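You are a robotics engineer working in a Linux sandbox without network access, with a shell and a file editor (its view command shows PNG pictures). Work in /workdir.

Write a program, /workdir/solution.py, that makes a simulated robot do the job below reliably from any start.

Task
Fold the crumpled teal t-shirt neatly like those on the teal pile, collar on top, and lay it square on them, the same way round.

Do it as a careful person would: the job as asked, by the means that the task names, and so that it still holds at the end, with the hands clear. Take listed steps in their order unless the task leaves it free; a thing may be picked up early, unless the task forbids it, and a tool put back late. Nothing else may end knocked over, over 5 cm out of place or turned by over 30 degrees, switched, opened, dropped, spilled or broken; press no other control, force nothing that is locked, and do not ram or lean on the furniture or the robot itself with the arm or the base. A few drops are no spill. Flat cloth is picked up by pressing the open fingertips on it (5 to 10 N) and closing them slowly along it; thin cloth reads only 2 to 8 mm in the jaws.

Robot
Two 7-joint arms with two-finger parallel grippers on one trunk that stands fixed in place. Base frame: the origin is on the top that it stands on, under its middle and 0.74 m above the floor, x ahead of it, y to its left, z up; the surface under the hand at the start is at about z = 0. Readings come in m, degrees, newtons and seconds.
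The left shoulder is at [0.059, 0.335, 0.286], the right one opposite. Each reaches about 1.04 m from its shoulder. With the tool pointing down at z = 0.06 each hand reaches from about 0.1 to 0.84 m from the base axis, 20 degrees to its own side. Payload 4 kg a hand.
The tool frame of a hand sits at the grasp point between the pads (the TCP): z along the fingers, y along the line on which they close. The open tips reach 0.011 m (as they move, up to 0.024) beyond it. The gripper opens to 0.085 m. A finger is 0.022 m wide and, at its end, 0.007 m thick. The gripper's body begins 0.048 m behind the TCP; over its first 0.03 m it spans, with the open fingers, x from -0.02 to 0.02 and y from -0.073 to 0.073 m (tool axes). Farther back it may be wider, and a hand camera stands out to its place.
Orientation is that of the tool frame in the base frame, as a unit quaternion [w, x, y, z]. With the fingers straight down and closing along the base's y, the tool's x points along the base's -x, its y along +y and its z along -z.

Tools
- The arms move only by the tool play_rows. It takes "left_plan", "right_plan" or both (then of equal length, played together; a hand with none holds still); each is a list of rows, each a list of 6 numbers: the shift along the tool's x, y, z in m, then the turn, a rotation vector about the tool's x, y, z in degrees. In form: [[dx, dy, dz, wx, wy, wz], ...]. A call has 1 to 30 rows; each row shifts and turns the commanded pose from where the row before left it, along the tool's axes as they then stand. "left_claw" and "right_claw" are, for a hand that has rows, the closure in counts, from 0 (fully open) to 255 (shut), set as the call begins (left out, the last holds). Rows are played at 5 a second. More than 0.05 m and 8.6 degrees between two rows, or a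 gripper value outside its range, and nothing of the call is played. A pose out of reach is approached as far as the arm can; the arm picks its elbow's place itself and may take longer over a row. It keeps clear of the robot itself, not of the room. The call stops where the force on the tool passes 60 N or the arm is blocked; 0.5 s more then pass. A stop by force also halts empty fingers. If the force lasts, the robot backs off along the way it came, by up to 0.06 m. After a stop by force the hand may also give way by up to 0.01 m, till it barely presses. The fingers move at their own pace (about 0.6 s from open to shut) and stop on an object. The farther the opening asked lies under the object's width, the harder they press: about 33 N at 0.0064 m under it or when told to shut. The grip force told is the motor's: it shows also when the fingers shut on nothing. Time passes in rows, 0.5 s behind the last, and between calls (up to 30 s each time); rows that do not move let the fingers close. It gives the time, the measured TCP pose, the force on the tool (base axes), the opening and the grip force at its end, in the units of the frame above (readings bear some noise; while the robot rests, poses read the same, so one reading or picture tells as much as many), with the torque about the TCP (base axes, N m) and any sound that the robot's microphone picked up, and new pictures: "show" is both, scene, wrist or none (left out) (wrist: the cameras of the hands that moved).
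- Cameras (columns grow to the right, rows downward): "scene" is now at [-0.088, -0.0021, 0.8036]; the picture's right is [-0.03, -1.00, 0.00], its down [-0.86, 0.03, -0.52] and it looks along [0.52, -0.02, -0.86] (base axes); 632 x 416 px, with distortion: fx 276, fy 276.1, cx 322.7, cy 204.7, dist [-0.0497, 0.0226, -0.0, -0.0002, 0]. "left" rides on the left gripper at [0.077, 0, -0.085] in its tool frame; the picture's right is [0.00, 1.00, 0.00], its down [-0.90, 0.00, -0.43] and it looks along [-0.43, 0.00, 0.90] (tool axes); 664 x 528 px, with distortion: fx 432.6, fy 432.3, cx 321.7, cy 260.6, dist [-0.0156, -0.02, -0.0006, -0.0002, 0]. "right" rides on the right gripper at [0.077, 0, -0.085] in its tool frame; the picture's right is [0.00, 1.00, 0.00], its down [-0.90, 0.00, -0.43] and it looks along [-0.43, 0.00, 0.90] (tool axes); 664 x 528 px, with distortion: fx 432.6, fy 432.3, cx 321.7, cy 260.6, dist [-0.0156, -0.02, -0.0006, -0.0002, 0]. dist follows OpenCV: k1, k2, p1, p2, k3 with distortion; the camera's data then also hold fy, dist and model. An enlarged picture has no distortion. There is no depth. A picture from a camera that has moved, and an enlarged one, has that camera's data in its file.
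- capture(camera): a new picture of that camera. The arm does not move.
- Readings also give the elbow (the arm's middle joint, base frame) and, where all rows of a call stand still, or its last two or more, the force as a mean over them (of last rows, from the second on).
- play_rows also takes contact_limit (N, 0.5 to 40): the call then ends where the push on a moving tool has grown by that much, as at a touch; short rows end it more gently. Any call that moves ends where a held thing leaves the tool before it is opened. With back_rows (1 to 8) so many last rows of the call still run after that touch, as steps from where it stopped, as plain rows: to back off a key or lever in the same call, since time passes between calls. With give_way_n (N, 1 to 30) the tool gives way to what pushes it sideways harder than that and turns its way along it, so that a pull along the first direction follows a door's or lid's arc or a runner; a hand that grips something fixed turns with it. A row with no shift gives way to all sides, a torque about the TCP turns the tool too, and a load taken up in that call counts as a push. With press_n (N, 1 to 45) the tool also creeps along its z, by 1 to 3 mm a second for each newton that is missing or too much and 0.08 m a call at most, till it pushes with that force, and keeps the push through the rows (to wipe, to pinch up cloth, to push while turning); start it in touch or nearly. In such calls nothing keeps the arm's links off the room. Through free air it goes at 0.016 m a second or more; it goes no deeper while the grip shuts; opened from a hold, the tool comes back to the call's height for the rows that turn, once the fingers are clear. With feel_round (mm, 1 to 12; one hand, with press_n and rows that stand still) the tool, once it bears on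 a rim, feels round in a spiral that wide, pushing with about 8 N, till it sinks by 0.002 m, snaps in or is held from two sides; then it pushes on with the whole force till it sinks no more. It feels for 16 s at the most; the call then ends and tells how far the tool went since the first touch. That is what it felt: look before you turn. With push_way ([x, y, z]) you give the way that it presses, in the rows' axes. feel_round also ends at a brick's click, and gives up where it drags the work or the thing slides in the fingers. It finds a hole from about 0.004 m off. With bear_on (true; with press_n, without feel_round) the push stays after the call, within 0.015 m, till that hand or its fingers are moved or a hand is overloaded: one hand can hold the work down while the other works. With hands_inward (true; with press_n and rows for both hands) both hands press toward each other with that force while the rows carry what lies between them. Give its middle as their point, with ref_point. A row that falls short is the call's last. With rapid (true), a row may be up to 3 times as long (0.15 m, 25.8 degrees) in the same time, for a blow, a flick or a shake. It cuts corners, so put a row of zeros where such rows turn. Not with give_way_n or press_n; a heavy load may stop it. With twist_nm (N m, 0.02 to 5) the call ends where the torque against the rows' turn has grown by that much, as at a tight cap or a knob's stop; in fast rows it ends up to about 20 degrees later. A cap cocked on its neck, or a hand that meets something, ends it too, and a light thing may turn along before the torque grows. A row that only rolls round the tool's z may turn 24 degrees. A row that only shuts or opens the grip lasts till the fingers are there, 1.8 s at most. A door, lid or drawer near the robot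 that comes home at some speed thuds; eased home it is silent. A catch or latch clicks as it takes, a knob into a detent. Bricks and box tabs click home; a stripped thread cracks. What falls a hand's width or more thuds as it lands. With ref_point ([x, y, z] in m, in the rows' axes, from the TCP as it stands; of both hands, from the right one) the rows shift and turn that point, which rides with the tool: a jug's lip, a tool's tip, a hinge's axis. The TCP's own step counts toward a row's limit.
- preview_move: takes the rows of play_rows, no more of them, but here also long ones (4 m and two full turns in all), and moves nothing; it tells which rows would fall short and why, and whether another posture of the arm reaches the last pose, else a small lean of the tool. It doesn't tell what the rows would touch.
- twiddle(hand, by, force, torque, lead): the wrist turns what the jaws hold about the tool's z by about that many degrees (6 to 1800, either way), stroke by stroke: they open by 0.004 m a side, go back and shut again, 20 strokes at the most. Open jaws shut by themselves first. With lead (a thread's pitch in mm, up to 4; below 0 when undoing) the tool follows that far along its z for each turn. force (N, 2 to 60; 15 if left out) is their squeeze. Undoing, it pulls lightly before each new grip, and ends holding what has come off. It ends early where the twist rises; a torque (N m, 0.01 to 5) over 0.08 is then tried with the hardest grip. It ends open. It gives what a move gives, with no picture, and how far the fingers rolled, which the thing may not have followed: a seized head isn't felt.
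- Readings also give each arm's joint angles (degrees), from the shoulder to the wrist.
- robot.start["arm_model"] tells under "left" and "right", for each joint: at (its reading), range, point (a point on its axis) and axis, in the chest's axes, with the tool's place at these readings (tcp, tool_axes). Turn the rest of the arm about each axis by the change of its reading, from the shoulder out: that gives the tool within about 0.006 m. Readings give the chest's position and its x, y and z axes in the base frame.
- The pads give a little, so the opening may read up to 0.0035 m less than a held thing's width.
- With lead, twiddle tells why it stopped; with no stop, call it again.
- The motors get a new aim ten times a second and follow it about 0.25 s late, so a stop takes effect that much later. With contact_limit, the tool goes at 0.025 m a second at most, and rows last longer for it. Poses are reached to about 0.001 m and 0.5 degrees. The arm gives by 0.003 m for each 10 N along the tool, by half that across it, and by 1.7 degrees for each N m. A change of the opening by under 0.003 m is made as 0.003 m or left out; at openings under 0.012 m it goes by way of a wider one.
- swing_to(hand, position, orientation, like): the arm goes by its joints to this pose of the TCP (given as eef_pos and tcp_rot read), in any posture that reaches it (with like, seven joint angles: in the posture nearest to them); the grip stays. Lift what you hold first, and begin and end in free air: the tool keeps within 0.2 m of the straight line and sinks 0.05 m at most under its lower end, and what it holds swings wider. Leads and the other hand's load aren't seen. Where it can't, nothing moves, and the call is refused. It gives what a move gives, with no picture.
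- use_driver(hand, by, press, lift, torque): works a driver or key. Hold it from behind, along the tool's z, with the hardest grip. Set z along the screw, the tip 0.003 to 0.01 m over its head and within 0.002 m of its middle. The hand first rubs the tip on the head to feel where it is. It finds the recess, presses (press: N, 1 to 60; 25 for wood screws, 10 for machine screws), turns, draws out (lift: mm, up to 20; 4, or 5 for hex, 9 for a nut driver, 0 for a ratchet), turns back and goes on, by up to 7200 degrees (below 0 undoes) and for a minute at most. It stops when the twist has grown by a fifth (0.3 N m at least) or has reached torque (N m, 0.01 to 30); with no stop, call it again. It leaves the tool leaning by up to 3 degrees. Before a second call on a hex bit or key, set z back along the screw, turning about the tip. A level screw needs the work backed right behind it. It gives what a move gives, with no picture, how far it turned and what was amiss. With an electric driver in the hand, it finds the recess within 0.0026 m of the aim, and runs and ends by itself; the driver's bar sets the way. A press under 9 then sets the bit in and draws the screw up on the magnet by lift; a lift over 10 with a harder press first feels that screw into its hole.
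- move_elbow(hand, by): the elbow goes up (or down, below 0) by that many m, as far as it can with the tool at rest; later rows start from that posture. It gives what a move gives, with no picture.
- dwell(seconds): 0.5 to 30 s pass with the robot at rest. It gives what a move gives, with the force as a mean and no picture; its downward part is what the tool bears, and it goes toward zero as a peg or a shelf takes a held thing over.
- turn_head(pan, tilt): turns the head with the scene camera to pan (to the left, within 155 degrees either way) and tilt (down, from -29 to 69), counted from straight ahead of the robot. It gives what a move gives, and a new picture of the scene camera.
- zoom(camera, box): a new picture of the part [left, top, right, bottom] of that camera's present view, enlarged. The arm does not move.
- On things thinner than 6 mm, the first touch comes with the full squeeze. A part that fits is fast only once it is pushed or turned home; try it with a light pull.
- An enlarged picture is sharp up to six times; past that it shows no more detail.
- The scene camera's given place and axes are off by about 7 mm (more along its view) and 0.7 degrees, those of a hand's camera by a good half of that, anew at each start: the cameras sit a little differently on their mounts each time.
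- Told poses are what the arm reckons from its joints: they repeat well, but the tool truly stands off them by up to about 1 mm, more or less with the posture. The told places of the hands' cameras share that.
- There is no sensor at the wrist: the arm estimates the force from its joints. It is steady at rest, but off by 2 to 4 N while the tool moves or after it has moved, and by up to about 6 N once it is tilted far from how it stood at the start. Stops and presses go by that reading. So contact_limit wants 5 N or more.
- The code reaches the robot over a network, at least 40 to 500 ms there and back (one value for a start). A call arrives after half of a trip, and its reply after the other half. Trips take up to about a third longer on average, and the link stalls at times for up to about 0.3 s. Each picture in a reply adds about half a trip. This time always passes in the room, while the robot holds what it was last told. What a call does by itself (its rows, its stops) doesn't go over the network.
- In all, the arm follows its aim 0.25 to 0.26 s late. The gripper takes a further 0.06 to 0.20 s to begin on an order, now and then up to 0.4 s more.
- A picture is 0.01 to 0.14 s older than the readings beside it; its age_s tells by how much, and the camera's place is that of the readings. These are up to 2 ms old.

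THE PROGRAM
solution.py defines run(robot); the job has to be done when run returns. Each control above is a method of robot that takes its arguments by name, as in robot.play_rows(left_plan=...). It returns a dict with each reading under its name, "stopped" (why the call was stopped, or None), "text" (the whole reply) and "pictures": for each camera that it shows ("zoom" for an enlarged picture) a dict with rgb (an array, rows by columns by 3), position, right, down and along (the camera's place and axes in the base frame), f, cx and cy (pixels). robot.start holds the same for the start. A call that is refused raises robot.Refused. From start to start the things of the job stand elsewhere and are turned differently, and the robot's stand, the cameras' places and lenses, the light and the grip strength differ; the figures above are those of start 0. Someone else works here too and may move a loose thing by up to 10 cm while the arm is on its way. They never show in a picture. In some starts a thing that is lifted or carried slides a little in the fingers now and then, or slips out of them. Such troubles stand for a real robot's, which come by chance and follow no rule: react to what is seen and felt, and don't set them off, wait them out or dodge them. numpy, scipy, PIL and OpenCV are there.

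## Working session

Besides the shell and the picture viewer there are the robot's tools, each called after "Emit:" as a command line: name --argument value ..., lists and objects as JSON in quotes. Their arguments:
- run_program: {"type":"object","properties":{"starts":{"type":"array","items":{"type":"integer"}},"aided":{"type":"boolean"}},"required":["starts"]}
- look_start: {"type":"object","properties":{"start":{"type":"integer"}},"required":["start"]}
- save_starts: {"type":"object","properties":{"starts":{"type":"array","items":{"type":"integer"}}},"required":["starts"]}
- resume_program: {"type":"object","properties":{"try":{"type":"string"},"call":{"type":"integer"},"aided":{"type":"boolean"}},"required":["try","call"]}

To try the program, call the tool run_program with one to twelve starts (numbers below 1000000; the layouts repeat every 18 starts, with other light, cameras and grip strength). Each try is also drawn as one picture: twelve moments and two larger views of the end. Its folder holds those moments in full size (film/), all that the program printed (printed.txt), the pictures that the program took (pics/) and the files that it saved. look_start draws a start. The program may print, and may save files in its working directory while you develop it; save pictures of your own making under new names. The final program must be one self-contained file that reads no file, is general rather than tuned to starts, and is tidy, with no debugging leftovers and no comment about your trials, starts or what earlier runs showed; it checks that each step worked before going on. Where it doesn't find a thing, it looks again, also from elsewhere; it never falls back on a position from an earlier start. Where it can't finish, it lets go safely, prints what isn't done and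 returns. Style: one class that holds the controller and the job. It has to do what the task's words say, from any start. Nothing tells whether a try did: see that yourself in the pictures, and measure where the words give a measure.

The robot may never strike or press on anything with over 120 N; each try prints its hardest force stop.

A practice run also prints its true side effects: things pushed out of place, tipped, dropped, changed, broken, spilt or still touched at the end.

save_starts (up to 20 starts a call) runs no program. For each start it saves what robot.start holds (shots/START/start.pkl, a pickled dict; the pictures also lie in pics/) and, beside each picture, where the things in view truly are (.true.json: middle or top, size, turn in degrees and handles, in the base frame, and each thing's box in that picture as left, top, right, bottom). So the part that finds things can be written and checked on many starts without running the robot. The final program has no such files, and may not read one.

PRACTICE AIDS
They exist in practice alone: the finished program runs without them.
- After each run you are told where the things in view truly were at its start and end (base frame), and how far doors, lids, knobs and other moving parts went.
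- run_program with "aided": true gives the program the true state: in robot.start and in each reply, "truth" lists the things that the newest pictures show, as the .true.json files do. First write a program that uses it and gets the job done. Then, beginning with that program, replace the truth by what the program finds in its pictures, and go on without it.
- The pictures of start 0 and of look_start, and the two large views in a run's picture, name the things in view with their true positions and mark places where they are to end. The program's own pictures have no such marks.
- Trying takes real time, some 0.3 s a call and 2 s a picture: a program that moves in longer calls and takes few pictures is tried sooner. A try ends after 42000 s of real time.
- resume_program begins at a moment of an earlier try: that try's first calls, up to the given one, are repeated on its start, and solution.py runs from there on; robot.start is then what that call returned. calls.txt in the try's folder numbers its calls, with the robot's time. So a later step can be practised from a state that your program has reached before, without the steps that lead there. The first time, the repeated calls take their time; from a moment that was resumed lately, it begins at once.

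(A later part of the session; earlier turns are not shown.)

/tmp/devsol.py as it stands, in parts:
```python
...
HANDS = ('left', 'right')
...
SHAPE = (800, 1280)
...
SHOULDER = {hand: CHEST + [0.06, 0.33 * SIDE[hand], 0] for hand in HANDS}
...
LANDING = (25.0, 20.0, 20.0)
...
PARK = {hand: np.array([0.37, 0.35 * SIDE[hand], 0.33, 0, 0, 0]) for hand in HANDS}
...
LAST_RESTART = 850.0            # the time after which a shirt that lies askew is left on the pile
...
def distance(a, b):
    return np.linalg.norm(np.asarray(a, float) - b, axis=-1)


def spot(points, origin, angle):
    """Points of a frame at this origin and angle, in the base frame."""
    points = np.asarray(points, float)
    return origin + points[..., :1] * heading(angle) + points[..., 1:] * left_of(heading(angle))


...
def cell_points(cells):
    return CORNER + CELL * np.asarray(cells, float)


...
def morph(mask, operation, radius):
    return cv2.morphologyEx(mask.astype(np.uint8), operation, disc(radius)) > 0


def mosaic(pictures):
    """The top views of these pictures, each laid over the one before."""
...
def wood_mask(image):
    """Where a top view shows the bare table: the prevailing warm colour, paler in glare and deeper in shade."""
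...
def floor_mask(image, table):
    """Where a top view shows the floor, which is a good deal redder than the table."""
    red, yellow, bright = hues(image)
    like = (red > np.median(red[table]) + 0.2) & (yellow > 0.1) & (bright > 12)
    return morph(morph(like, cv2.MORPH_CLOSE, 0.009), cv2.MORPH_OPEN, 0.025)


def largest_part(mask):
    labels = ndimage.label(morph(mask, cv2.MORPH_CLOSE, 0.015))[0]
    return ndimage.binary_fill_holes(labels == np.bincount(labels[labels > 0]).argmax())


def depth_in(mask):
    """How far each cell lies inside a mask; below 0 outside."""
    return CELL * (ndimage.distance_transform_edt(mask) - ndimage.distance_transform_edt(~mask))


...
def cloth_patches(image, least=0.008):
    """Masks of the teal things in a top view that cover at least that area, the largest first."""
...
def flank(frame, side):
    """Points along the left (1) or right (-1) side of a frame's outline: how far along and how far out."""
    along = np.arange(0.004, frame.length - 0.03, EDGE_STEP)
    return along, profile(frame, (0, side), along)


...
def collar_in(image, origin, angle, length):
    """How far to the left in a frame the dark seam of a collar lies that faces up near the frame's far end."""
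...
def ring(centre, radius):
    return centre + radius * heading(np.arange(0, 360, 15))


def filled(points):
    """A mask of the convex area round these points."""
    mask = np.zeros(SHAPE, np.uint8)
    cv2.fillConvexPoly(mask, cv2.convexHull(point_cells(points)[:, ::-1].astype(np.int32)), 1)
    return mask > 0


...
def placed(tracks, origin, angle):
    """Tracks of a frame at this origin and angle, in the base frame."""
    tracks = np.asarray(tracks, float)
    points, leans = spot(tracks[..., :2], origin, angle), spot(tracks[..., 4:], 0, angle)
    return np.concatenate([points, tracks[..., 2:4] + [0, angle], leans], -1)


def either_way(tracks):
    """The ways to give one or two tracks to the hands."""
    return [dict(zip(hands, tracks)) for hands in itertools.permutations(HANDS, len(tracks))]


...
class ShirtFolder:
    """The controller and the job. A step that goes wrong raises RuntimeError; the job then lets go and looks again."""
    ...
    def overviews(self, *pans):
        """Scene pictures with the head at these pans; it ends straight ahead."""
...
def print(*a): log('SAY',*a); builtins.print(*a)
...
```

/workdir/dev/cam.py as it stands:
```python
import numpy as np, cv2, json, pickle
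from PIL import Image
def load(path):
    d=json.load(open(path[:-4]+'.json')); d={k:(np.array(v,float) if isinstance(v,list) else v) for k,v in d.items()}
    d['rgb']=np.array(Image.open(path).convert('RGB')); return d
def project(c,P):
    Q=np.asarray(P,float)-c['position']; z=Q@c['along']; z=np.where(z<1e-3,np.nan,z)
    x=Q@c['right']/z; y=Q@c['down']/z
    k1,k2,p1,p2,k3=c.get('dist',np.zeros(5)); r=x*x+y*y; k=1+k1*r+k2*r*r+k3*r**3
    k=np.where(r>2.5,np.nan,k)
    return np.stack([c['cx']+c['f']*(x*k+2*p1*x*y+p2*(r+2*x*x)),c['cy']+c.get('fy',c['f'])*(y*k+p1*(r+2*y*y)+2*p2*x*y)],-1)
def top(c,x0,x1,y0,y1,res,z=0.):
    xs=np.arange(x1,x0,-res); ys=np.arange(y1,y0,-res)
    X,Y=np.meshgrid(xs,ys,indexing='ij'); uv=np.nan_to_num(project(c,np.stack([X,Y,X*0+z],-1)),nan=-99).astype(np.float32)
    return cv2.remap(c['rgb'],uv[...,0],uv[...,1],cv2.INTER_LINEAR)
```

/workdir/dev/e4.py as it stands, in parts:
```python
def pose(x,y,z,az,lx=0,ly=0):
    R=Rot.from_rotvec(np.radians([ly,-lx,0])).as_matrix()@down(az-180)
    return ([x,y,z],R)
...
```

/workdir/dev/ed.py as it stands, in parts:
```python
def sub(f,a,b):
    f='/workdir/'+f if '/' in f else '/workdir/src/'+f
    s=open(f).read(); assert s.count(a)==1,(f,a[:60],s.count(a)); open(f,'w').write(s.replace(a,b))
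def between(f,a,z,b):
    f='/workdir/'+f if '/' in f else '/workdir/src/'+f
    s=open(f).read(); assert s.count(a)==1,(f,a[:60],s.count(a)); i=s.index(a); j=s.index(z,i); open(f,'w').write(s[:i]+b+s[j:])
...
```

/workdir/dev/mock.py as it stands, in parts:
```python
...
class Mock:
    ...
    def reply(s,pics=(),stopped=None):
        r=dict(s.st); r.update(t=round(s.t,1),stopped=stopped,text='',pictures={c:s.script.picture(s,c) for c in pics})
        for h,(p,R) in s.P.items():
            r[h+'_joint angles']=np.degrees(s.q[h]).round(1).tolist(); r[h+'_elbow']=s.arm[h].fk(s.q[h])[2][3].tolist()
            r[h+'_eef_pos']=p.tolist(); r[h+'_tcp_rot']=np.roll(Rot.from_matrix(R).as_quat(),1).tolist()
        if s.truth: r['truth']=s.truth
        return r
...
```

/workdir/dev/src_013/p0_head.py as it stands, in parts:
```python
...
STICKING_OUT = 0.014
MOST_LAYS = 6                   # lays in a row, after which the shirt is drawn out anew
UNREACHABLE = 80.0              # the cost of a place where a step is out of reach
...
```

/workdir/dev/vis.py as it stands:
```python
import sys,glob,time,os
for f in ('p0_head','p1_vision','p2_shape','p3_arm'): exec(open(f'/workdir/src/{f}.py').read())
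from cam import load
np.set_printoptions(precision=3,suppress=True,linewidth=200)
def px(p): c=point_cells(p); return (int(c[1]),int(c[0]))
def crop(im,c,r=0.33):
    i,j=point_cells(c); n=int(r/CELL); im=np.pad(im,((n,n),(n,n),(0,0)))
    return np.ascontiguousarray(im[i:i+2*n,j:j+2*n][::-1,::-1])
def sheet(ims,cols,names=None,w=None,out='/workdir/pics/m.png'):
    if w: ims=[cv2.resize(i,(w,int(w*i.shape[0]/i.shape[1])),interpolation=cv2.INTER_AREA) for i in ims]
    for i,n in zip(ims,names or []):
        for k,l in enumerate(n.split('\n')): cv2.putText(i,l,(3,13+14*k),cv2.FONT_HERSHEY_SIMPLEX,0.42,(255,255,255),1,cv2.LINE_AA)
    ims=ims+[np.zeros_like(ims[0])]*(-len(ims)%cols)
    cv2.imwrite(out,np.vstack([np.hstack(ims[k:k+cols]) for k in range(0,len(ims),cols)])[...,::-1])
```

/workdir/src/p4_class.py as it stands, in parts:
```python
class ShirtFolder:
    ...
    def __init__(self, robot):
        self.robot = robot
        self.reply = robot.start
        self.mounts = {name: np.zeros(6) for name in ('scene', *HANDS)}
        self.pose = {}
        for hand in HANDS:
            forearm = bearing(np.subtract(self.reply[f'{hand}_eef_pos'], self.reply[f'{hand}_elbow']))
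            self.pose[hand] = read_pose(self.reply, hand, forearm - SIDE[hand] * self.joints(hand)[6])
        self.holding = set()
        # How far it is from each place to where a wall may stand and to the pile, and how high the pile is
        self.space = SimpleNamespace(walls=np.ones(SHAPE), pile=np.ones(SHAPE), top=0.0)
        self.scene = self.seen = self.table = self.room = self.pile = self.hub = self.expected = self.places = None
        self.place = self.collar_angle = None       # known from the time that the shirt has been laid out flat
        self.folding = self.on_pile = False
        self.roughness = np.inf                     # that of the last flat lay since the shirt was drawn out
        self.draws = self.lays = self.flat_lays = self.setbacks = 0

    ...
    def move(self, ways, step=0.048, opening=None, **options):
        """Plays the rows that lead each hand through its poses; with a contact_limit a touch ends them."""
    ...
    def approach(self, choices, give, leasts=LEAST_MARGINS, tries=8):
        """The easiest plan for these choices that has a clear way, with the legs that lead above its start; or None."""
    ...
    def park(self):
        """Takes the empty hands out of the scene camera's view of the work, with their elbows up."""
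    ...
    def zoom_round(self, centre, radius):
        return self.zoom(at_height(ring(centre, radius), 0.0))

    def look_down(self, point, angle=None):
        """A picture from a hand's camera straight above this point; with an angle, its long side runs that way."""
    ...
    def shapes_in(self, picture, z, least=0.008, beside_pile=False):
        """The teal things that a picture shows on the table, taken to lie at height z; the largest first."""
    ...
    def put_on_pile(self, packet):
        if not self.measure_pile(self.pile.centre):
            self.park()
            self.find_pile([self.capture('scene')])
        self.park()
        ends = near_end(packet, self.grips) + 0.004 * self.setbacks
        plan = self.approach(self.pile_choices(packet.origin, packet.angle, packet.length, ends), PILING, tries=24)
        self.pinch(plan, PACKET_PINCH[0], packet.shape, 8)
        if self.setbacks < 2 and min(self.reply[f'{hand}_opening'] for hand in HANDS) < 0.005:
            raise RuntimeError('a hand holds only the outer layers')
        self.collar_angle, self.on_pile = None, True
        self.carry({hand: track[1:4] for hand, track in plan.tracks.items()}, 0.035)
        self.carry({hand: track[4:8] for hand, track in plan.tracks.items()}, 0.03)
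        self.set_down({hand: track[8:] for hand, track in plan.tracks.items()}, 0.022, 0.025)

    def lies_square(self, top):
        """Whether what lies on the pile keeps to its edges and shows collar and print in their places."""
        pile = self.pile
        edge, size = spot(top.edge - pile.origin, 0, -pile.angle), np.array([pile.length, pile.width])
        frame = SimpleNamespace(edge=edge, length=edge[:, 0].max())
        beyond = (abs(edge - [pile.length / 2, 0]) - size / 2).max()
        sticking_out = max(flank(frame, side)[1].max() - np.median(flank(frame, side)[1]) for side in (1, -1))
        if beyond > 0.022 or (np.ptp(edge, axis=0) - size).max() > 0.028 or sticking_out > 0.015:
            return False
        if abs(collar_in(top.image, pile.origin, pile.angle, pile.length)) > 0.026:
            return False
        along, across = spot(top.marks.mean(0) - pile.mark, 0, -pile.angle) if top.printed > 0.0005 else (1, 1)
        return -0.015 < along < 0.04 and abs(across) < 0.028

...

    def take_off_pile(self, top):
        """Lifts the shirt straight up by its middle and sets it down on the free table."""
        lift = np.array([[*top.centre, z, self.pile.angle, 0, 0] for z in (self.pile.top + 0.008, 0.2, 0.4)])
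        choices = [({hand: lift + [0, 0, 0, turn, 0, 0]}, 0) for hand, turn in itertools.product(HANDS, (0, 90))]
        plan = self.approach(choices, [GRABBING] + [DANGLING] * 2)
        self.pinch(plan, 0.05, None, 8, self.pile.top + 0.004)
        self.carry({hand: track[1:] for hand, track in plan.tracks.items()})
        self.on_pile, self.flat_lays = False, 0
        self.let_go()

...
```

View /workdir/pics/m.png

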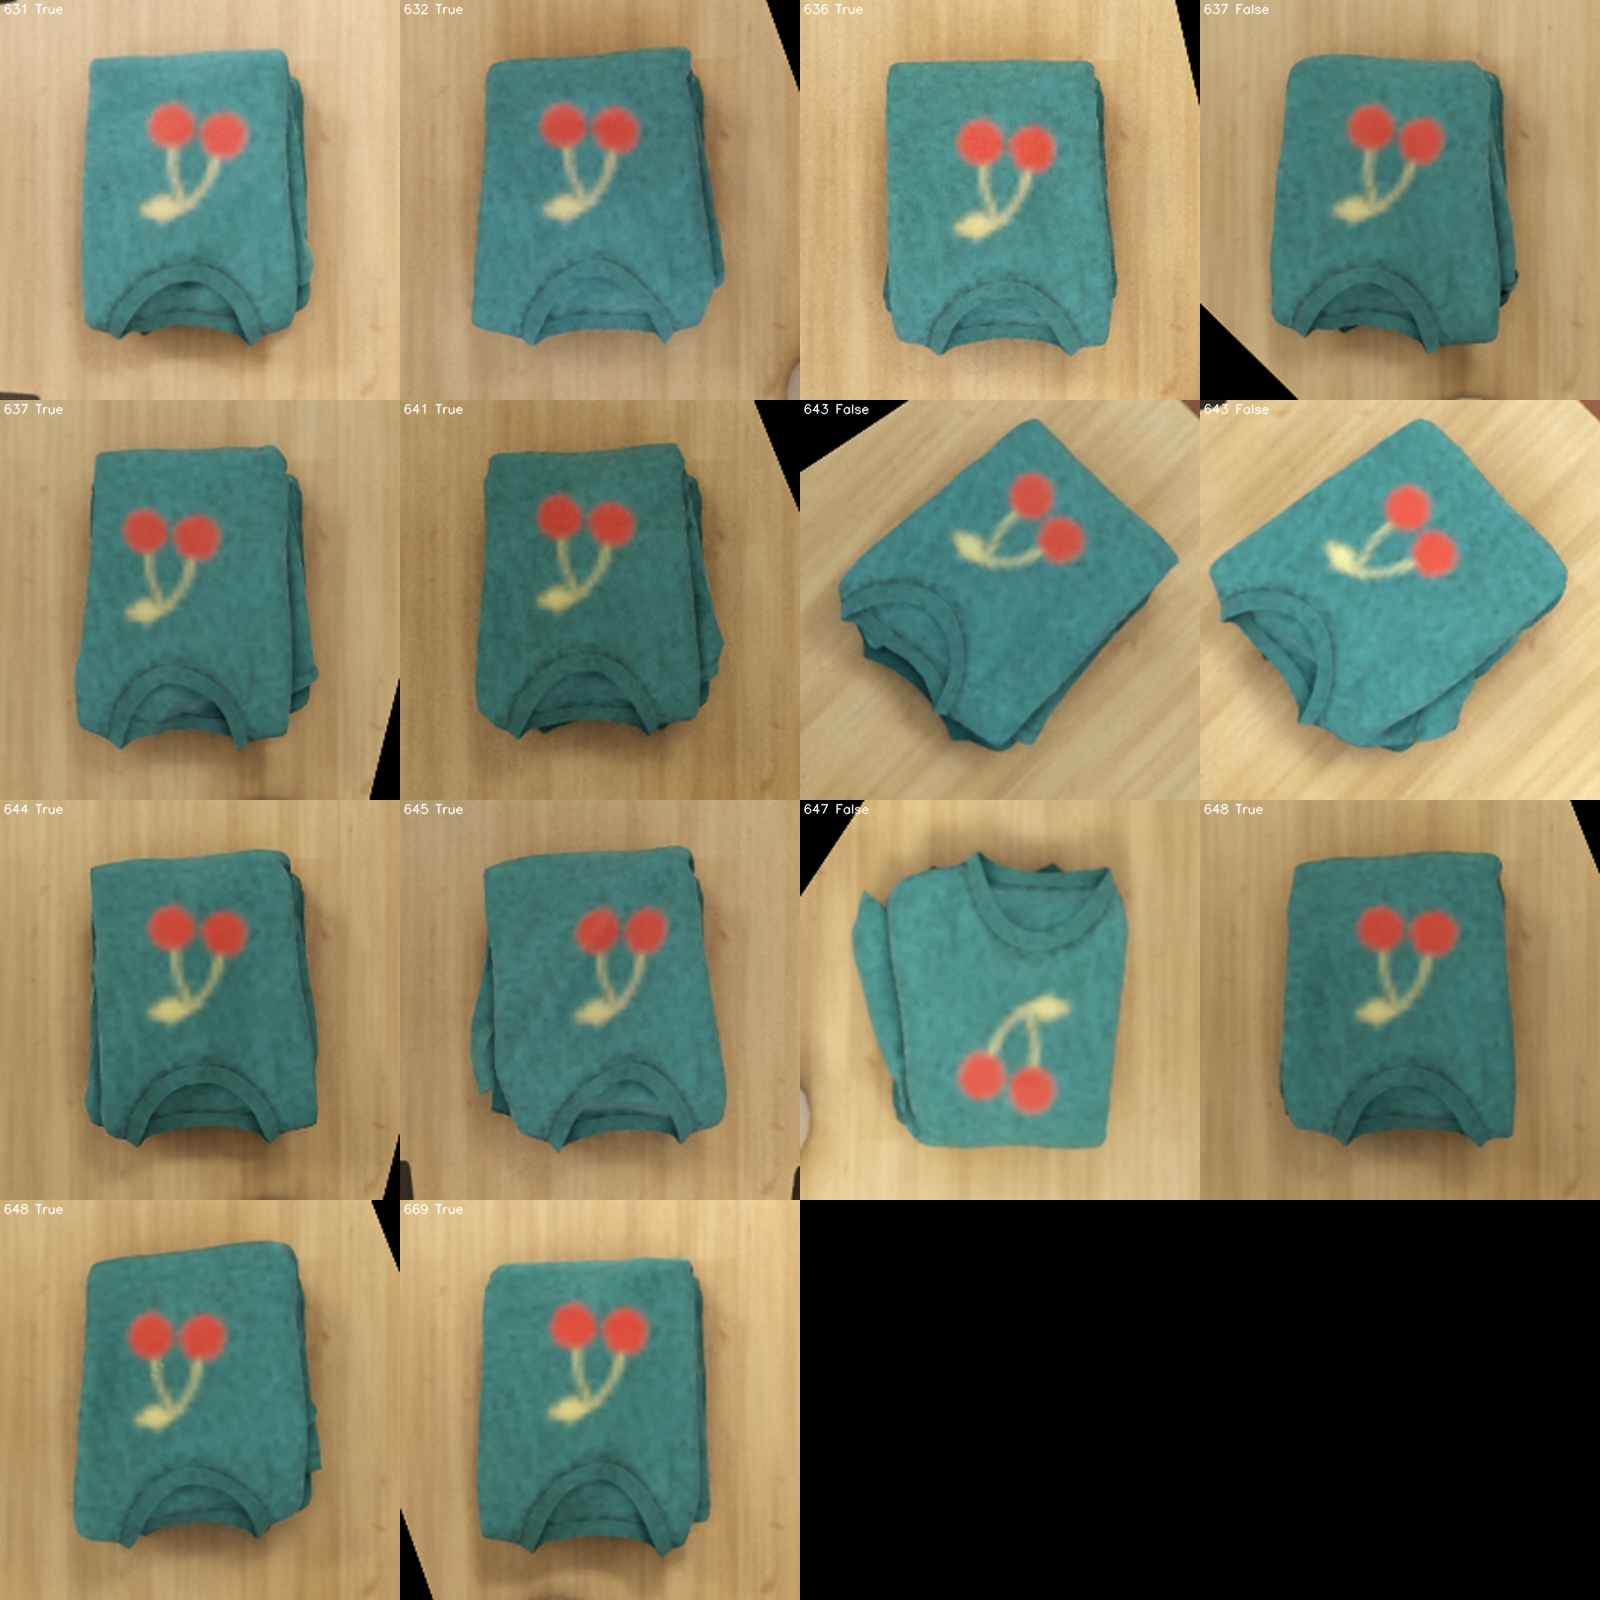

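```bash
cd /workdir/dev; cat > e.py <<'EOF'
from ed import *
between(C,'    def lies_square(self, top):','    def take_off_pile(self, top):','''    def misfit_of(self, top):
        """Below 1 where what lies on the pile keeps to its edges and shows its print in its place."""
        pile = self.pile
        edge, size = spot(top.edge - pile.origin, 0, -pile.angle), np.array([pile.length, pile.width])
        frame = SimpleNamespace(edge=edge, length=edge[:, 0].max())
        beyond = (abs(edge - [pile.length / 2, 0]) - size / 2).max()
        sticking_out = max(flank(frame, side)[1].max() - np.median(flank(frame, side)[1]) for side in (1, -1))
        along, across = spot(top.marks.mean(0) - pile.mark, 0, -pile.angle) if top.printed > 0.0005 else (1, 1)
        return max(beyond / 0.022, (np.ptp(edge, axis=0) - size).max() / 0.028, sticking_out / 0.015,
                   abs(along - 0.012) / 0.028, abs(across) / 0.028)

    def check_pile(self):
        """The closing words if the job ends here; a shirt that lies askew is straightened, or else taken off again."""
        pile = self.pile
        picture = self.look_down(pile.centre)
        self.park()
        shapes = self.shapes_in(picture, pile.top + 0.014)
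        shapes = [shape for shape in shapes if distance(shape.centre, pile.centre) < 0.2]
        beside = self.shapes_in(self.zoom_round(self.hub, 0.7), 0.004, 0.015, beside_pile=True)
        if beside or not shapes:
            self.on_pile = False
            return None
        top = min(shapes, key=lambda shape: distance(shape.centre, pile.centre))
        misfit, collar = self.misfit_of(top), collar_in(top.image, pile.origin, pile.angle, pile.length)
        if misfit < 2 and abs(collar) > COLLAR_AIM and self.strokes < MOST_STROKES:
            self.straighten(collar)
        elif misfit < 1 and abs(collar) < COLLAR_TOLERANCE:
            return 'The shirt lies folded on the pile.'
        elif self.reply['t'] > LAST_RESTART:
            return 'Not done: the shirt is on the pile, but does not lie square on it.'
        else:
            self.take_off_pile(top)
        return None

    def straighten(self, collar):
        """Strokes the upper half of the shirt, whose collar lies this far to the left, toward the pile's middle."""
        self.strokes += 1
        pile, start = self.pile, collar - 0.055 * np.sign(collar)
        way = [(start, 0.016), (start - 0.85 * collar, 0.016), (start - 0.85 * collar, 0.08)]
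        track = placed([[0.72 * pile.length, out, pile.top + z, 0, 0, 0] for out, z in way], pile.origin, pile.angle)
        plan = self.approach([(tracks, 0) for tracks in either_way([track])], [LANDING] * 3)
        if not plan:
            raise RuntimeError('no hand reaches the shirt on the pile')
        for leg in plan.legs:
            self.move(leg, opening=0)
        (hand, track), = plan.tracks.items()
        up = np.array([0, 0, 1, 0, 0, 0])
        self.move({hand: [track[0] + 0.02 * up]})
        self.move({hand: [track[0] - 0.015 * up]}, 0.004, contact_limit=5)
        self.move({hand: track + (self.pose[hand][2] + 0.001 - track[0, 2]) * up}, 0.012)

''')
sub(C,"self.draws = self.lays = self.flat_lays = self.setbacks = 0","self.draws = self.lays = self.flat_lays = self.strokes = self.setbacks = 0")
sub(C,"self.collar_angle, self.on_pile = None, True","self.collar_angle, self.on_pile, self.strokes = None, True, 0")
sub(H,"MOST_LAYS = 6 ","""COLLAR_AIM = 0.011              # how far off the pile's middle a collar is left without a stroke
COLLAR_TOLERANCE = 0.025
MOST_STROKES = 3
MOST_LAYS = 6 """)
EOF
cat ed.py; python3 e.py; grep -n "take_off_pile" ../src/p4_class.py; sed -n '/def straighten/,/# ---- the job/p' ../src/p4_class.py | head -45; cat mock*.py | head -150; cat mkm.sh mall.sh
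```

```text
def sub(f,a,b):
    f='/workdir/'+f if '/' in f else '/workdir/src/'+f
    s=open(f).read(); assert s.count(a)==1,(f,a[:60],s.count(a)); open(f,'w').write(s.replace(a,b))
def between(f,a,z,b):
    f='/workdir/'+f if '/' in f else '/workdir/src/'+f
    s=open(f).read(); assert s.count(a)==1,(f,a[:60],s.count(a)); i=s.index(a); j=s.index(z,i); open(f,'w').write(s[:i]+b+s[j:])
H,V,S,A,C='p0_head.py','p1_vision.py','p2_shape.py','p3_arm.py','p4_class.py'
814:            self.take_off_pile(top)
834:    def take_off_pile(self, top):
    def straighten(self, collar):
        """Strokes the upper half of the shirt, whose collar lies this far to the left, toward the pile's middle."""
        self.strokes += 1
        pile, start = self.pile, collar - 0.055 * np.sign(collar)
        way = [(start, 0.016), (start - 0.85 * collar, 0.016), (start - 0.85 * collar, 0.08)]
        track = placed([[0.72 * pile.length, out, pile.top + z, 0, 0, 0] for out, z in way], pile.origin, pile.angle)
        plan = self.approach([(tracks, 0) for tracks in either_way([track])], [LANDING] * 3)
        if not plan:
            raise RuntimeError('no hand reaches the shirt on the pile')
        for leg in plan.legs:
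            self.move(leg, opening=0)
        (hand, track), = plan.tracks.items()
        up = np.array([0, 0, 1, 0, 0, 0])
        self.move({hand: [track[0] + 0.02 * up]})
        self.move({hand: [track[0] - 0.015 * up]}, 0.004, contact_limit=5)
        self.move({hand: track + (self.pose[hand][2] + 0.001 - track[0, 2]) * up}, 0.012)

    def take_off_pile(self, top):
        """Lifts the shirt straight up by its middle and sets it down on the free table."""
        lift = np.array([[*top.centre, z, self.pile.angle, 0, 0] for z in (self.pile.top + 0.008, 0.2, 0.4)])
        choices = [({hand: lift + [0, 0, 0, turn, 0, 0]}, 0) for hand, turn in itertools.product(HANDS, (0, 90))]
        plan = self.approach(choices, [GRABBING] + [DANGLING] * 2)
        self.pinch(plan, 0.05, None, 8, self.pile.top + 0.004)
        self.carry({hand: track[1:] for hand, track in plan.tracks.items()})
        self.on_pile, self.flat_lays = False, 0
        self.let_go()

    # ------------------------------------------------------------ the job

    def advance(self):
        """Looks how things lie and takes the step that is due; returns the closing words once the job has ended."""
        if self.places is None:
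            self.survey()
        if self.on_pile:
            return self.check_pile()
        if self.pile_has_moved():
            self.find_pile([self.capture('scene')])
        shirt = self.find_shirt()
        if self.collar_angle is not None and self.setbacks >= 3:
            self.place.cost += 20
        elif self.collar_angle is not None:
            frame = squared_up(shirt, self.collar_angle)
            if abs(frame.width - self.width) < 0.035:
                frame = self.seen_from_above(frame)
            self.collar_angle = frame.angle
import numpy as np, pickle, glob, sys, os
from scipy.spatial.transform import Rotation as Rot
from cam import load
from kin import Arm
import types; _O=np.ones((800,1280)); ONES=types.SimpleNamespace(walls=_O,pile=_O,top=0)
class Mock:
    Refused=type('Refused',(Exception,),{})
    def __init__(s,ns,start,script):
        s.ns=ns; s.start=pickle.load(open(f'/workdir/shots/{start}/start.pkl','rb')); s.script=script; s.t=0; s.st=dict(s.start); s.truth=None
        s.P={};s.az={}
        for h in ('left','right'):
            R=Rot.from_quat(np.roll(s.start[h+'_tcp_rot'],-1)).as_matrix(); s.P[h]=(np.array(s.start[h+'_eef_pos']),R)
            fa=ns['bearing'](np.array(s.start[h+'_eef_pos'])-s.start[h+'_elbow'])
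            s.az[h]=ns['read_pose'](s.start,h,fa-ns['SIDE'][h]*s.start[h+'_joint angles'][6])[3]
        s.calls=0; s.arm={h:Arm(s.start['arm_model'][h]) for h in s.P}; s.q={h:np.radians(s.start[h+'_joint angles']) for h in s.P}; s.walls=[]; s.minwall=9; s.mingap=9; s.swings=0
    def swing_to(s,hand,position,orientation,like):
        R=Rot.from_quat(np.roll(orientation,-1)).as_matrix(); q,e=s.arm[hand].ik(np.radians(like),np.array(position),R); assert e<1e-3 and np.degrees(abs(q-np.radians(like))).max()<15,(like,np.degrees(q))
        if np.linalg.norm(s.P[hand][0]-position)>0.01: print('   far swing',hand,s.P[hand][0])
        s.az[hand]=-like[6]*s.ns['SIDE'][hand]; s.q[hand]=q; s.P[hand]=(np.array(position),R); s.t+=2; s.calls+=1; s.swings+=1; return s.reply()
    def reply(s,pics=(),stopped=None):
        r=dict(s.st); r.update(t=round(s.t,1),stopped=stopped,text='',pictures={c:s.script.picture(s,c) for c in pics})
        for h,(p,R) in s.P.items():
            r[h+'_joint angles']=np.degrees(s.q[h]).round(1).tolist(); r[h+'_elbow']=s.arm[h].fk(s.q[h])[2][3].tolist()
            r[h+'_eef_pos']=p.tolist(); r[h+'_tcp_rot']=np.roll(Rot.from_matrix(R).as_quat(),1).tolist()
        if s.truth: r['truth']=s.truth
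        return r
    def poses(s):
        out={}
        for h,(p,R) in s.P.items():
            out[h]=s.ns['read_pose']({h+'_eef_pos':p,h+'_tcp_rot':np.roll(Rot.from_matrix(R).as_quat(),1)},h,s.az[h]); s.az[h]=out[h][3]
        return out
    def play_rows(s,left_plan=None,right_plan=None,left_claw=None,right_claw=None,show=None,contact_limit=None,**k):
        s.calls+=1
        pl={h:p for h,p in (('left',left_plan),('right',right_plan)) if p is not None}
        n=len(next(iter(pl.values()))); assert 1<=n<=30 and all(len(p)==n for p in pl.values())
        for h,c in (('left',left_claw),('right',right_claw)):
            if c is not None: assert h in pl and 0<=c<=255 and isinstance(c,int); s.st[h+'_opening']=max(0.007 if getattr(s,'state','')=='packet' else 0.0036,0.0855*(1-c/255))
        worst={};stopped=None
        for i in range(n):
            for h in pl:
                r=np.array(pl[h][i]); assert np.isfinite(r).all() and np.linalg.norm(r[:3])<=0.05 and np.linalg.norm(r[3:])<=8.6,(r,)
                p,R=s.P[h]; s.P[h]=(p+R@r[:3],R@Rot.from_rotvec(r[3:],degrees=True).as_matrix())
            Q=s.poses(); B={}; tests=[]
            for h in Q:
                if h in pl: s.q[h],e=s.arm[h].ik(s.q[h],*s.P[h]); tests+=[(h+' ik',0.002-e),(h+' lim',0.2*(np.minimum(s.q[h]-s.arm[h].lim[:,0],s.arm[h].lim[:,1]-s.q[h]).min()-0.005))]
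                J=s.arm[h].fk(s.q[h])[2]; B[h],mg=s.ns['arm_balls'](Q[h],s.P[h][1],J[3],s.ns['SHOULDER'][h],ONES); tests+=[(h+' trunk',mg[0]),(h+' table',mg[1])]
                for o,n_ in s.walls:
                    w=((B[h][0][:,:2]-o)@n_-B[h][1]).min(); s.minwall=min(s.minwall,w); tests.append((h+' wall',w-0.01))
            g=s.ns['gap'](B['left'],B['right']); s.mingap=min(s.mingap,g)
            for key,v in tests+[('gap',g)]:
                if v<worst.get(key,(0.0,))[0]: worst[key]=(round(float(v),3),Q['left'].round(2).tolist(),Q['right'].round(2).tolist())
            s.t+=0.2
            if contact_limit and i==n//2: stopped='stopped by contact'; break
        s.t+=0.7
        if worst: print('   WARN call',s.calls,worst)
        return s.reply({'wrist':list(pl),'scene':['scene'],'both':['scene',*pl]}.get(show,()),stopped)
    def turn_head(s,pan,tilt): s.t+=1; return s.reply(['scene'])
    def zoom(s,camera,box): return s.reply(['zoom'])
    def capture(s,camera): return s.reply([camera])
import numpy as np, pickle, cv2, sys, os, time
from scipy.spatial.transform import Rotation as Rot
from mock import Mock
PILES={0:(.332,.443,91),1:(.332,.343,91),2:(.232,.543,91),3:(.282,.293,91),4:(.168,-.643,-89),5:(.332,.243,91),6:(.282,.543,91),7:(.282,.393,91),8:(.282,.393,91),9:(.332,.343,91),10:(.282,.393,91),11:(.332,.443,91),12:(.282,.443,91),13:(.548,.361,46),14:(.282,.393,91),15:(.332,.143,91),16:(.282,.393,91),17:(.168,-.543,-89)}
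HEAPS=[(.361,.02),(.345,-.022),(.241,.077),(.266,-.137),(.225,-.24),(.341,-.166),(.295,.105),(.246,.003),(.29,-.053),(.305,-.02),(.236,.018),(.383,.029),(.22,.022),(.182,.077),(.296,-.034),(.306,-.278),(.305,-.042),(.154,-.154)]
def hd(a): return np.array([np.cos(np.radians(a)),np.sin(np.radians(a))])
def fr(P,o,a): P=np.array(P,float); return o+P[...,:1]*hd(a)+P[...,1:]*hd(a+90)
def mir(P): return np.vstack([P,(np.array(P)*[1,-1])[::-1]])
SH=dict(heap=[(-.085,.105),(-.09,-.03),(-.03,-.085),(0,-.125),(.05,-.085),(.105,-.05),(.09,.02),(.07,.08),(-.02,.09)],
 line=[(-.01,.02),(.40,.13),(.47,.07),(.42,-.01),(.46,-.06),(.42,-.11),(-.01,-.02)],
 diag=[(-.03,.24),(.115,.06),(.145,.095),(.24,.06),(.215,-.04),(.16,-.145),(.01,-.22),(-.06,-.21)],
 sleeves=mir([(-.05,.0),(0,.24),(.04,.155),(.28,.155)]),
 flat=mir([(-.014,0.),(-.014,.155),(.236,.155),(.225,.19),(.30,.2),(.345,.19),(.375,.137),(.414,.052),(.399,.025),(.394,0)]),
 shrugged=mir([(-.014,0.),(-.014,.155),(.236,.155),(.235,.175),(.325,.175),(.385,.098),(.414,.052),(.399,.025),(.394,0)]),
 out=mir([(-.014,0.),(-.014,.155),(.236,.155),(.22,.19),(.30,.238),(.375,.137),(.414,.052),(.399,.025),(.394,0)]))
PK=mir([(0,0),(0,.094),(.205,.094),(.228,.052),(.213,.025),(.21,0)])
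class World(Mock):
    def __init__(s,ns,start,seed=0):
        Mock.__init__(s,ns,start,None); s.script=s; s.rng=np.random.default_rng(seed*100+start)
        px,py,yaw=PILES[start]; s.ta=yaw-91; s.tc=fr([-.135,-.29],np.array([px,py]),s.ta)
        s.walls=[(fr([-.375,0],s.tc,s.ta),hd(s.ta)),(fr([0,-.92],s.tc,s.ta),hd(s.ta+90))]; s.down=True
        s.pa=yaw+90; s.po=np.array([px,py])-.114*hd(s.pa)
        s.state='heap'; s.polys=[fr(SH['heap'],np.array(HEAPS[start]),s.rng.uniform(-60,60))]; s.marks=[]
        n=cv2.GaussianBlur(s.rng.normal(size=(1000,1000)).astype(np.float32),(0,0),2); s.tex=1+0.06*n/n.std()
        s.err={c:np.r_[s.rng.normal(size=3)*.004,s.rng.normal(size=3)*.006] for c in('scene','left','right')}
        s.pan=0; s.held={}; s.trace=[]; s.face=None; s.events=[]; s.onpile=None
    def cam(s,c):
        if c=='scene':
            d=dict(s.start['pictures']['scene']); Rz=Rot.from_euler('z',s.pan,degrees=True).as_matrix()
            d.update(position=np.array([-.0916,0,.8]),right=Rz@[0,-1,0],down=Rz@[-.882,0,-.4713],along=Rz@[.4713,0,-.882]); shp=(416,632)
        else:
            d=dict(s.start['pictures'][c]); p,R=s.P[c]
            d.update(position=p+R@[.077,0,-.085],right=R@[0,1,0],down=R@[-.9022,0,-.4314],along=R@[-.4314,0,.9022]); shp=(528,664)
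        d['dist']=np.zeros(5); d['fy']=d['f']; return d,shp
    def picture(s,m,c):
        name='scene' if c=='zoom' else c; d,shp=s.cam(name)
        if c=='zoom':
            l,t,r,b=s.box; assert r>l and b>t; k=min(632/(r-l),415/(b-t)); d.update(f=d['f']*k,fy=d['f']*k,cx=316-((l+r)/2-d['cx'])*k,cy=207-((t+b)/2-d['cy'])*k)
        T=s.ns['remounted'](d,s.err[name]); v,u=np.mgrid[:shp[0],:shp[1]]
        ray=((u-d['cx'])/d['f'])[...,None]*T['right']+((v-d['cy'])/d['f'])[...,None]*T['down']+T['along']
        P=(T['position']-ray*T['position'][2]/np.minimum(ray[...,2:],-1e-3))[...,:2]-s.tc
        a,b=P@hd(s.ta),P@hd(s.ta+90); on=(abs(a)<.375)&(abs(b)<.75)
        t=cv2.remap(s.tex,(500+a/.0016).astype(np.float32),(500+b/.0016).astype(np.float32),cv2.INTER_LINEAR)
        im=np.where(on[...,None],t[...,None]*[200,168,118],[140,85,62]).clip(1,255).astype(np.uint8)
        F=(T['position']-ray*(T['position'][2]+.74)/np.minimum(ray[...,2:],-1e-3))[...,:2]
        for o,n_ in s.walls: im[~on&((F-o)@n_<0)]=(125,135,95)
        def poly(P,z,col):
            P=np.asarray(P); q=s.ns['project'](T,P if P.shape[1]==3 else np.c_[P,np.full(len(P),z)])
            if q.min()>-5000: cv2.fillPoly(im,[np.rint(q*8).astype(np.int32)],col,cv2.LINE_AA,3)
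        ring=0.015*np.array([hd(a) for a in range(0,360,30)])
        def cherries(o,a,z):
            for b in(.017,-.017): poly(fr([.06,b],o,a)+ring,z,(215,75,65))
        poly(fr(PK,s.po,s.pa),.01,(50,110,110)); poly(fr(PK,s.po,s.pa),.034,(60,125,125)); cherries(s.po,s.pa,.042)
        for P in s.polys: poly(P,{'packet':.015,'strip':.008}.get(s.state,.004),(60,125,125))
        if s.onpile:
            poly(fr(PK,*s.onpile),.055,(60,125,125)); cherries(*s.onpile,.065)
            y=np.linspace(-1,1,21); arc=np.c_[.16+.046*abs(y)**2.2,.058*y]; poly(fr(np.vstack([arc,(arc*[1,.97]+[.003,0])[::-1]]),*s.onpile),.056,(45,100,100))
        if s.state=='hang' and s.face:
            Q=s.poses(); m=(Q['left'][:3]+Q['right'][:3])/2
            poly(m+[[0,.1,-.02],[0,-.1,-.02],[0,-.1,-.3],[0,.1,-.3]],0,(60,125,125)); poly(m+[0,0,-.2]+np.c_[0*ring[:,0],ring*[2,1]],0,(215,75,65))
        if s.state=='flat' and not s.down: cherries(s.polys[0].mean(0),0,.004)
        poly([(-.1,.03),(.06,.03),(.06,-.03),(-.1,-.03)],.115,(30,30,32))
        d['rgb']=im; return d
    def zoom(s,camera,box): s.box=box; return s.reply(['zoom'])
    def turn_head(s,pan,tilt): s.pan=pan; return Mock.turn_head(s,pan,tilt)
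    def poses(s):
        Q=Mock.poses(s)
        if getattr(s,'held',None): s.trace.append(Q)
        return Q
    def play_rows(s,**k):
        Q=s.poses(); gone=[]
        for h in('left','right'):
            c=k.get(h+'_claw')
            if c==255 and h not in s.held:
                s.held[h]=Q[h].copy()
                d=max(cv2.pointPolygonTest((P*1000).astype(np.float32),tuple(Q[h][:2]*1000),True) for P in s.polys) if s.polys else 0
                if d<3 or d>30: print('   pinch depth',h,round(d),s.state)
            elif c is not None and c<255 and h in s.held: gone.append(h)
        if gone: s.release(gone,Q)
        r=Mock.play_rows(s,**k); Q=s.poses()
        if s.state=='done' and s.held and min(Q[h][2] for h in s.held)>.3: s.onpile=None; s.before=s.state='off'
        if s.held and min(Q[h][2] for h in s.held)>.3 and s.state not in('hang','packet','off'):
            s.before=s.state; s.face=s.rng.random()<.5
            if len(s.held)==2 and s.state in('sleeves','flat','out') and s.rng.random()<.8:
                a,b=s.held['left'][:2],s.held['right'][:2]; s.face=(((a+b)/2-s.polys[0].mean(0))@s.ns['left_of'](a-b)>0)==s.down
            if os.environ.get('FLIP') and s.state=='sleeves' and not hasattr(s,'flipped'):
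                a,b=s.held['left'][:2],s.held['right'][:2]; s.face=os.environ['FLIP']=='1'; s.flipped=1
            s.state='hang'; s.polys=[]
        if len(s.held)==1 and not gone and s.state not in('line','packet','off','done'):
            h,=s.held
            if Q[h][2]<.04 and max(q[h][2] for q in s.trace)>.35:
#!/bin/bash
cd /workdir; cat src/p0_head.py src/p1_vision.py src/p2_shape.py src/p3_arm.py src/p4_class.py dev/devwrap.py dev/${1:-e13.py} > /tmp/devsol.py; python3 -m py_compile /tmp/devsol.py
#!/bin/bash
k=$1; shift; L=${@:-0 1 2 3 4 5 6 7 8 9 10 11 12 13 14 15 16 17}
echo $L | tr ' ' '\n' | OMP_NUM_THREADS=1 OPENBLAS_NUM_THREADS=1 xargs -P2 -I{} sh -c "timeout 400 python3 mock2.py $k {} > /tmp/o{}.txt 2>&1"
for l in $L; do grep -v 'The shirt lies' /tmp/o$l.txt | sed -e "s/('line'.*('flat'/ flat/" -e "s/('half'.*('put'/ put/" | tail -6 | cut -c1-260; echo "   notclear $(grep -c 'not clear' /tmp/m_start$((l+18*k))/log.txt)"; done
```

```bash
cd /workdir/dev; cat > t_mos.py <<'EOF'
import pickle
from vis import *
ov=pickle.load(open('/workdir/runs/014_start637/over.pkl','rb'))
image=mosaic(ov)
cloth = morph(np.any([np.zeros(SHAPE, bool), *cloth_patches(image, 0.002)], 0), cv2.MORPH_DILATE, 0.012)
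seen = largest_part(wood_mask(image) | cloth)
table = depth_in(filled(cell_points(np.argwhere(seen)[::20])))
unwalled = cell_points(np.argwhere(largest_part(seen | floor_mask(image, seen)))[::20])
own = [ring(place[hand][:2], 0.17) for place in (SHOULDER, PARK) for hand in HANDS]
walls = depth_in(filled(np.vstack([unwalled, *own])))
im=image.copy()
for m,c in((seen,(255,255,0)),(table>0,(0,255,0)),(walls>0,(255,0,255))):
    cv2.drawContours(im,cv2.findContours(m.astype(np.uint8),cv2.RETR_LIST,cv2.CHAIN_APPROX_NONE)[0],-1,c,2)
sheet([np.ascontiguousarray(im[::-1,::-1])],1)
p=cell_points(np.argwhere(table>0)); print(p.min(0),p.max(0))
EOF
python3 t_mos.py
```

```text
[-0.244 -0.649] [0.899 0.959]
```

View /workdir/pics/m.png

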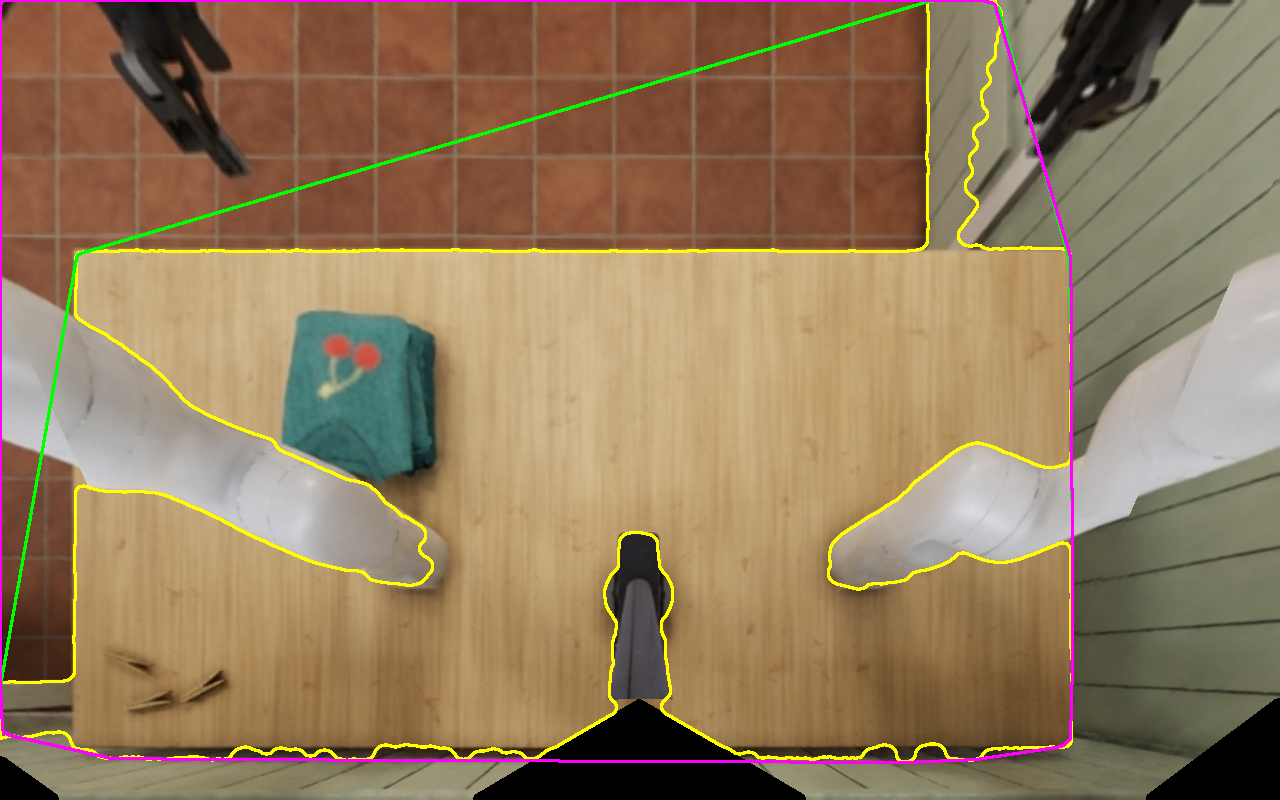

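```bash
cd /workdir/dev; cat ../src/p1_vision.py | sed -n 1,135p; cat real.py; grep -n "self.seen\|self.table" ../src/p4_class.py
```

```text
# ---------------------------------------------------------------- plane geometry

def unit(vector):
    vector = np.asarray(vector, float)
    return vector / np.maximum(np.linalg.norm(vector, axis=-1, keepdims=True), 1e-9)


def heading(angle):
    """The level unit vector at this angle."""
    return np.stack([np.cos(np.radians(angle)), np.sin(np.radians(angle))], -1)


def bearing(vector):
    vector = np.asarray(vector, float)
    return np.degrees(np.arctan2(vector[..., 1], vector[..., 0]))


def left_of(vector):
    vector = np.asarray(vector, float)
    return np.stack([-vector[..., 1], vector[..., 0]], -1)


def wrapped(angle):
    return (angle + 180.0) % 360.0 - 180.0


def distance(a, b):
    return np.linalg.norm(np.asarray(a, float) - b, axis=-1)


def spot(points, origin, angle):
    """Points of a frame at this origin and angle, in the base frame."""
    points = np.asarray(points, float)
    return origin + points[..., :1] * heading(angle) + points[..., 1:] * left_of(heading(angle))


def grid(first, second):
    return np.stack(np.meshgrid(first, second), -1).reshape(-1, 2)


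def mirrored(*points):
    return np.vstack([points, np.multiply(points, [1, -1])])


# ---------------------------------------------------------------- cameras

def camera_axes(picture):
    return np.stack([picture['right'], picture['down'], picture['along']], 1)


def remounted(picture, error):
    """The picture with its camera shifted and turned by error, in the camera's own axes."""
    axes = camera_axes(picture)
    right, down, along = (axes @ Rotation.from_rotvec(error[3:]).as_matrix()).T
    return {**picture, 'position': picture['position'] + axes @ error[:3], 'right': right, 'down': down, 'along': along}


def project(picture, points):
    """The pixels (column, row) that show these points; far outside the picture where none does."""
    local = (np.asarray(points, float) - picture['position']) @ camera_axes(picture)
    x, y = np.moveaxis(local[..., :2] / np.maximum(local[..., 2:], 1e-3), -1, 0)
    k1, k2, p1, p2, k3 = picture.get('dist', np.zeros(5))
    r2 = np.minimum(x * x + y * y, 2.5)
    gain = 1 + r2 * (k1 + r2 * (k2 + r2 * k3))
    column = picture['cx'] + picture['f'] * (x * gain + 2 * p1 * x * y + p2 * (r2 + 2 * x * x))
    row = picture['cy'] + picture.get('fy', picture['f']) * (y * gain + 2 * p2 * x * y + p1 * (r2 + 2 * y * y))
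    return np.where((r2 < 2.5)[..., None], np.stack([column, row], -1), -1e4)


def at_height(points, z):
    points = np.asarray(points, float)
    return np.concatenate([points, np.full(points.shape[:-1] + (1,), z)], -1)


def cell_points(cells):
    return CORNER + CELL * np.asarray(cells, float)


def point_cells(points):
    return np.clip(np.rint((np.asarray(points) - CORNER) / CELL).astype(int), 0, np.array(SHAPE) - 1)


def sample(raster, points):
    cells = point_cells(points)
    return raster[cells[..., 0], cells[..., 1]]


def top_view(picture, z=0.0):
    """The picture as if everything in it lay at height z and were seen from above; black where unseen."""
    coarse = np.stack(np.meshgrid(np.arange(1.5, SHAPE[0], 4), np.arange(1.5, SHAPE[1], 4), indexing='ij'), -1)
    pixels = project(picture, at_height(cell_points(coarse), z)).astype(np.float32)
    return cv2.remap(picture['rgb'], cv2.resize(pixels, SHAPE[::-1]), None, cv2.INTER_LINEAR)


def disc(radius):
    size = 2 * int(round(radius / CELL)) + 1
    return cv2.getStructuringElement(cv2.MORPH_ELLIPSE, (size, size))


def morph(mask, operation, radius):
    return cv2.morphologyEx(mask.astype(np.uint8), operation, disc(radius)) > 0


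def mosaic(pictures):
    """The top views of these pictures, each laid over the one before."""
    image = np.zeros(SHAPE + (3,), np.uint8)
    for view in map(top_view, pictures):
        shown = morph(view.max(-1) > 0, cv2.MORPH_ERODE, 0.006)
        image[shown] = view[shown]
    return image


def hues(image):
    """The logarithms of red over green and of green over blue, and the brightness."""
    smooth = cv2.GaussianBlur(image.astype(np.float32), (0, 0), 0.8) + 3
    red, green, blue = np.moveaxis(smooth, -1, 0)
    return np.log(red / green), np.log(green / blue), green


def wood_mask(image):
    """Where a top view shows the bare table: the prevailing warm colour, paler in glare and deeper in shade."""
    red, yellow, bright = hues(image)
    warm = (red > 0.02) & (red < 0.33) & (yellow > 0.13) & (yellow > red) & (bright > 50)
    if warm.sum() < 1000:
        return warm
    deeper = yellow - np.median(yellow[warm])
    redder = red - np.median(red[warm]) - 0.45 * deeper
    like = (abs(redder) < 0.06) & (deeper > -0.17) & (deeper < 0.35) & (bright > 35)
    return morph(morph(like, cv2.MORPH_CLOSE, 0.003), cv2.MORPH_OPEN, 0.012)


def floor_mask(image, table):
    """Where a top view shows the floor, which is a good deal redder than the table."""
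    red, yellow, bright = hues(image)
"""a ShirtFolder (from src) with the survey state of a recorded try"""
import glob,pickle,re,os,sys,time,numpy as np
from cam import load
def source():
    ns={}; exec(compile(''.join(open(f'/workdir/src/{f}.py').read() for f in 'p0_head p1_vision p2_shape p3_arm p4_class'.split()),'src','exec'),ns); return ns
class Stop(Exception): pass
def recorded(d,ns=None,which=0):
    ns=ns or source(); st=int(d.split('start')[-1]); start=pickle.load(open(f'/workdir/shots/{st%18}/start.pkl','rb'))
    R=type('R',(),dict(start=start,Refused=Stop))(); s=ns['ShirtFolder'](R); M=pickle.load(open(d+'/mounts.pkl','rb'))
    over=ns['remounted'](load(sorted(glob.glob(d+'/pics/*_scene.png'))[2]),M['scene'])
    s.aim_head=lambda p:None; s.calibrate=lambda:[]; s.capture=lambda c:over; s.find_pile=lambda p:None; s.survey(); s.mounts=M; s.over=over
    for k in('aim_head','calibrate','capture','find_pile'): delattr(s,k)
    ln=[l for l in open(d+'/log.txt') if l.startswith('   pile {')][which]; p=ns['SimpleNamespace'](**{k:np.array(v) for k,v in eval(ln[8:ln.index('}')+1]).items()})
    p.corners=ns['spot'](np.array([[1,1],[1,-1],[-1,-1],[-1,1]])*[p.length/2,p.width/2],p.centre,p.angle); s.pile=p
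    s.space.pile,s.space.top=-ns['depth_in'](ns['filled'](p.corners)),p.top+.004
    s.pose={h:ns['PARK'][h].copy() for h in ns['HANDS']}; s.reply=dict(s.reply); s.reply['left_joint angles']=[-4,0,0,98,0,82,0]; s.reply['right_joint angles']=[4,0,0,98,0,82,0]
    return ns,s
16:        self.scene = self.seen = self.table = self.room = self.pile = self.hub = self.expected = self.places = None
262:            if sample(self.table, point) > 0:
275:        masks = [mask for mask in cloth_patches(image, least) if np.median(self.table[mask]) > 0]
350:        self.seen = largest_part(wood_mask(image) | cloth)
351:        self.table = depth_in(filled(cell_points(np.argwhere(self.seen)[::20])))
352:        unwalled = cell_points(np.argwhere(largest_part(self.seen | floor_mask(image, self.seen)))[::20])
401:        free = self.seen & ~morph(filled(self.pile.corners), cv2.MORPH_DILATE, 0.01)
505:        if shirt is None or sample(self.table, point) > 0.006:
507:        firm = cell_points(np.argwhere(morph(shirt.mask, cv2.MORPH_ERODE, 0.008) & (self.table > 0.008)))
860:                frame = self.seen_from_above(frame)
```

```bash
cd /workdir/dev; cat > x_ov.py <<'EOF'
import pickle
def run(robot):
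    s=ShirtFolder(robot); s.park()
    pickle.dump(s.overviews(-30,30,0),open('over.pkl','wb'))
EOF
./mk.sh x_ov.py; sed -n 133,150p ../src/p1_vision.py
```

```text
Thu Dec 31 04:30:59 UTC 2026
def floor_mask(image, table):
    """Where a top view shows the floor, which is a good deal redder than the table."""
    red, yellow, bright = hues(image)
    like = (red > np.median(red[table]) + 0.2) & (yellow > 0.1) & (bright > 12)
    return morph(morph(like, cv2.MORPH_CLOSE, 0.009), cv2.MORPH_OPEN, 0.025)


def largest_part(mask):
    labels = ndimage.label(morph(mask, cv2.MORPH_CLOSE, 0.015))[0]
    return ndimage.binary_fill_holes(labels == np.bincount(labels[labels > 0]).argmax())


def depth_in(mask):
    """How far each cell lies inside a mask; below 0 outside."""
    return CELL * (ndimage.distance_transform_edt(mask) - ndimage.distance_transform_edt(~mask))


def wood_grain(picture):
```

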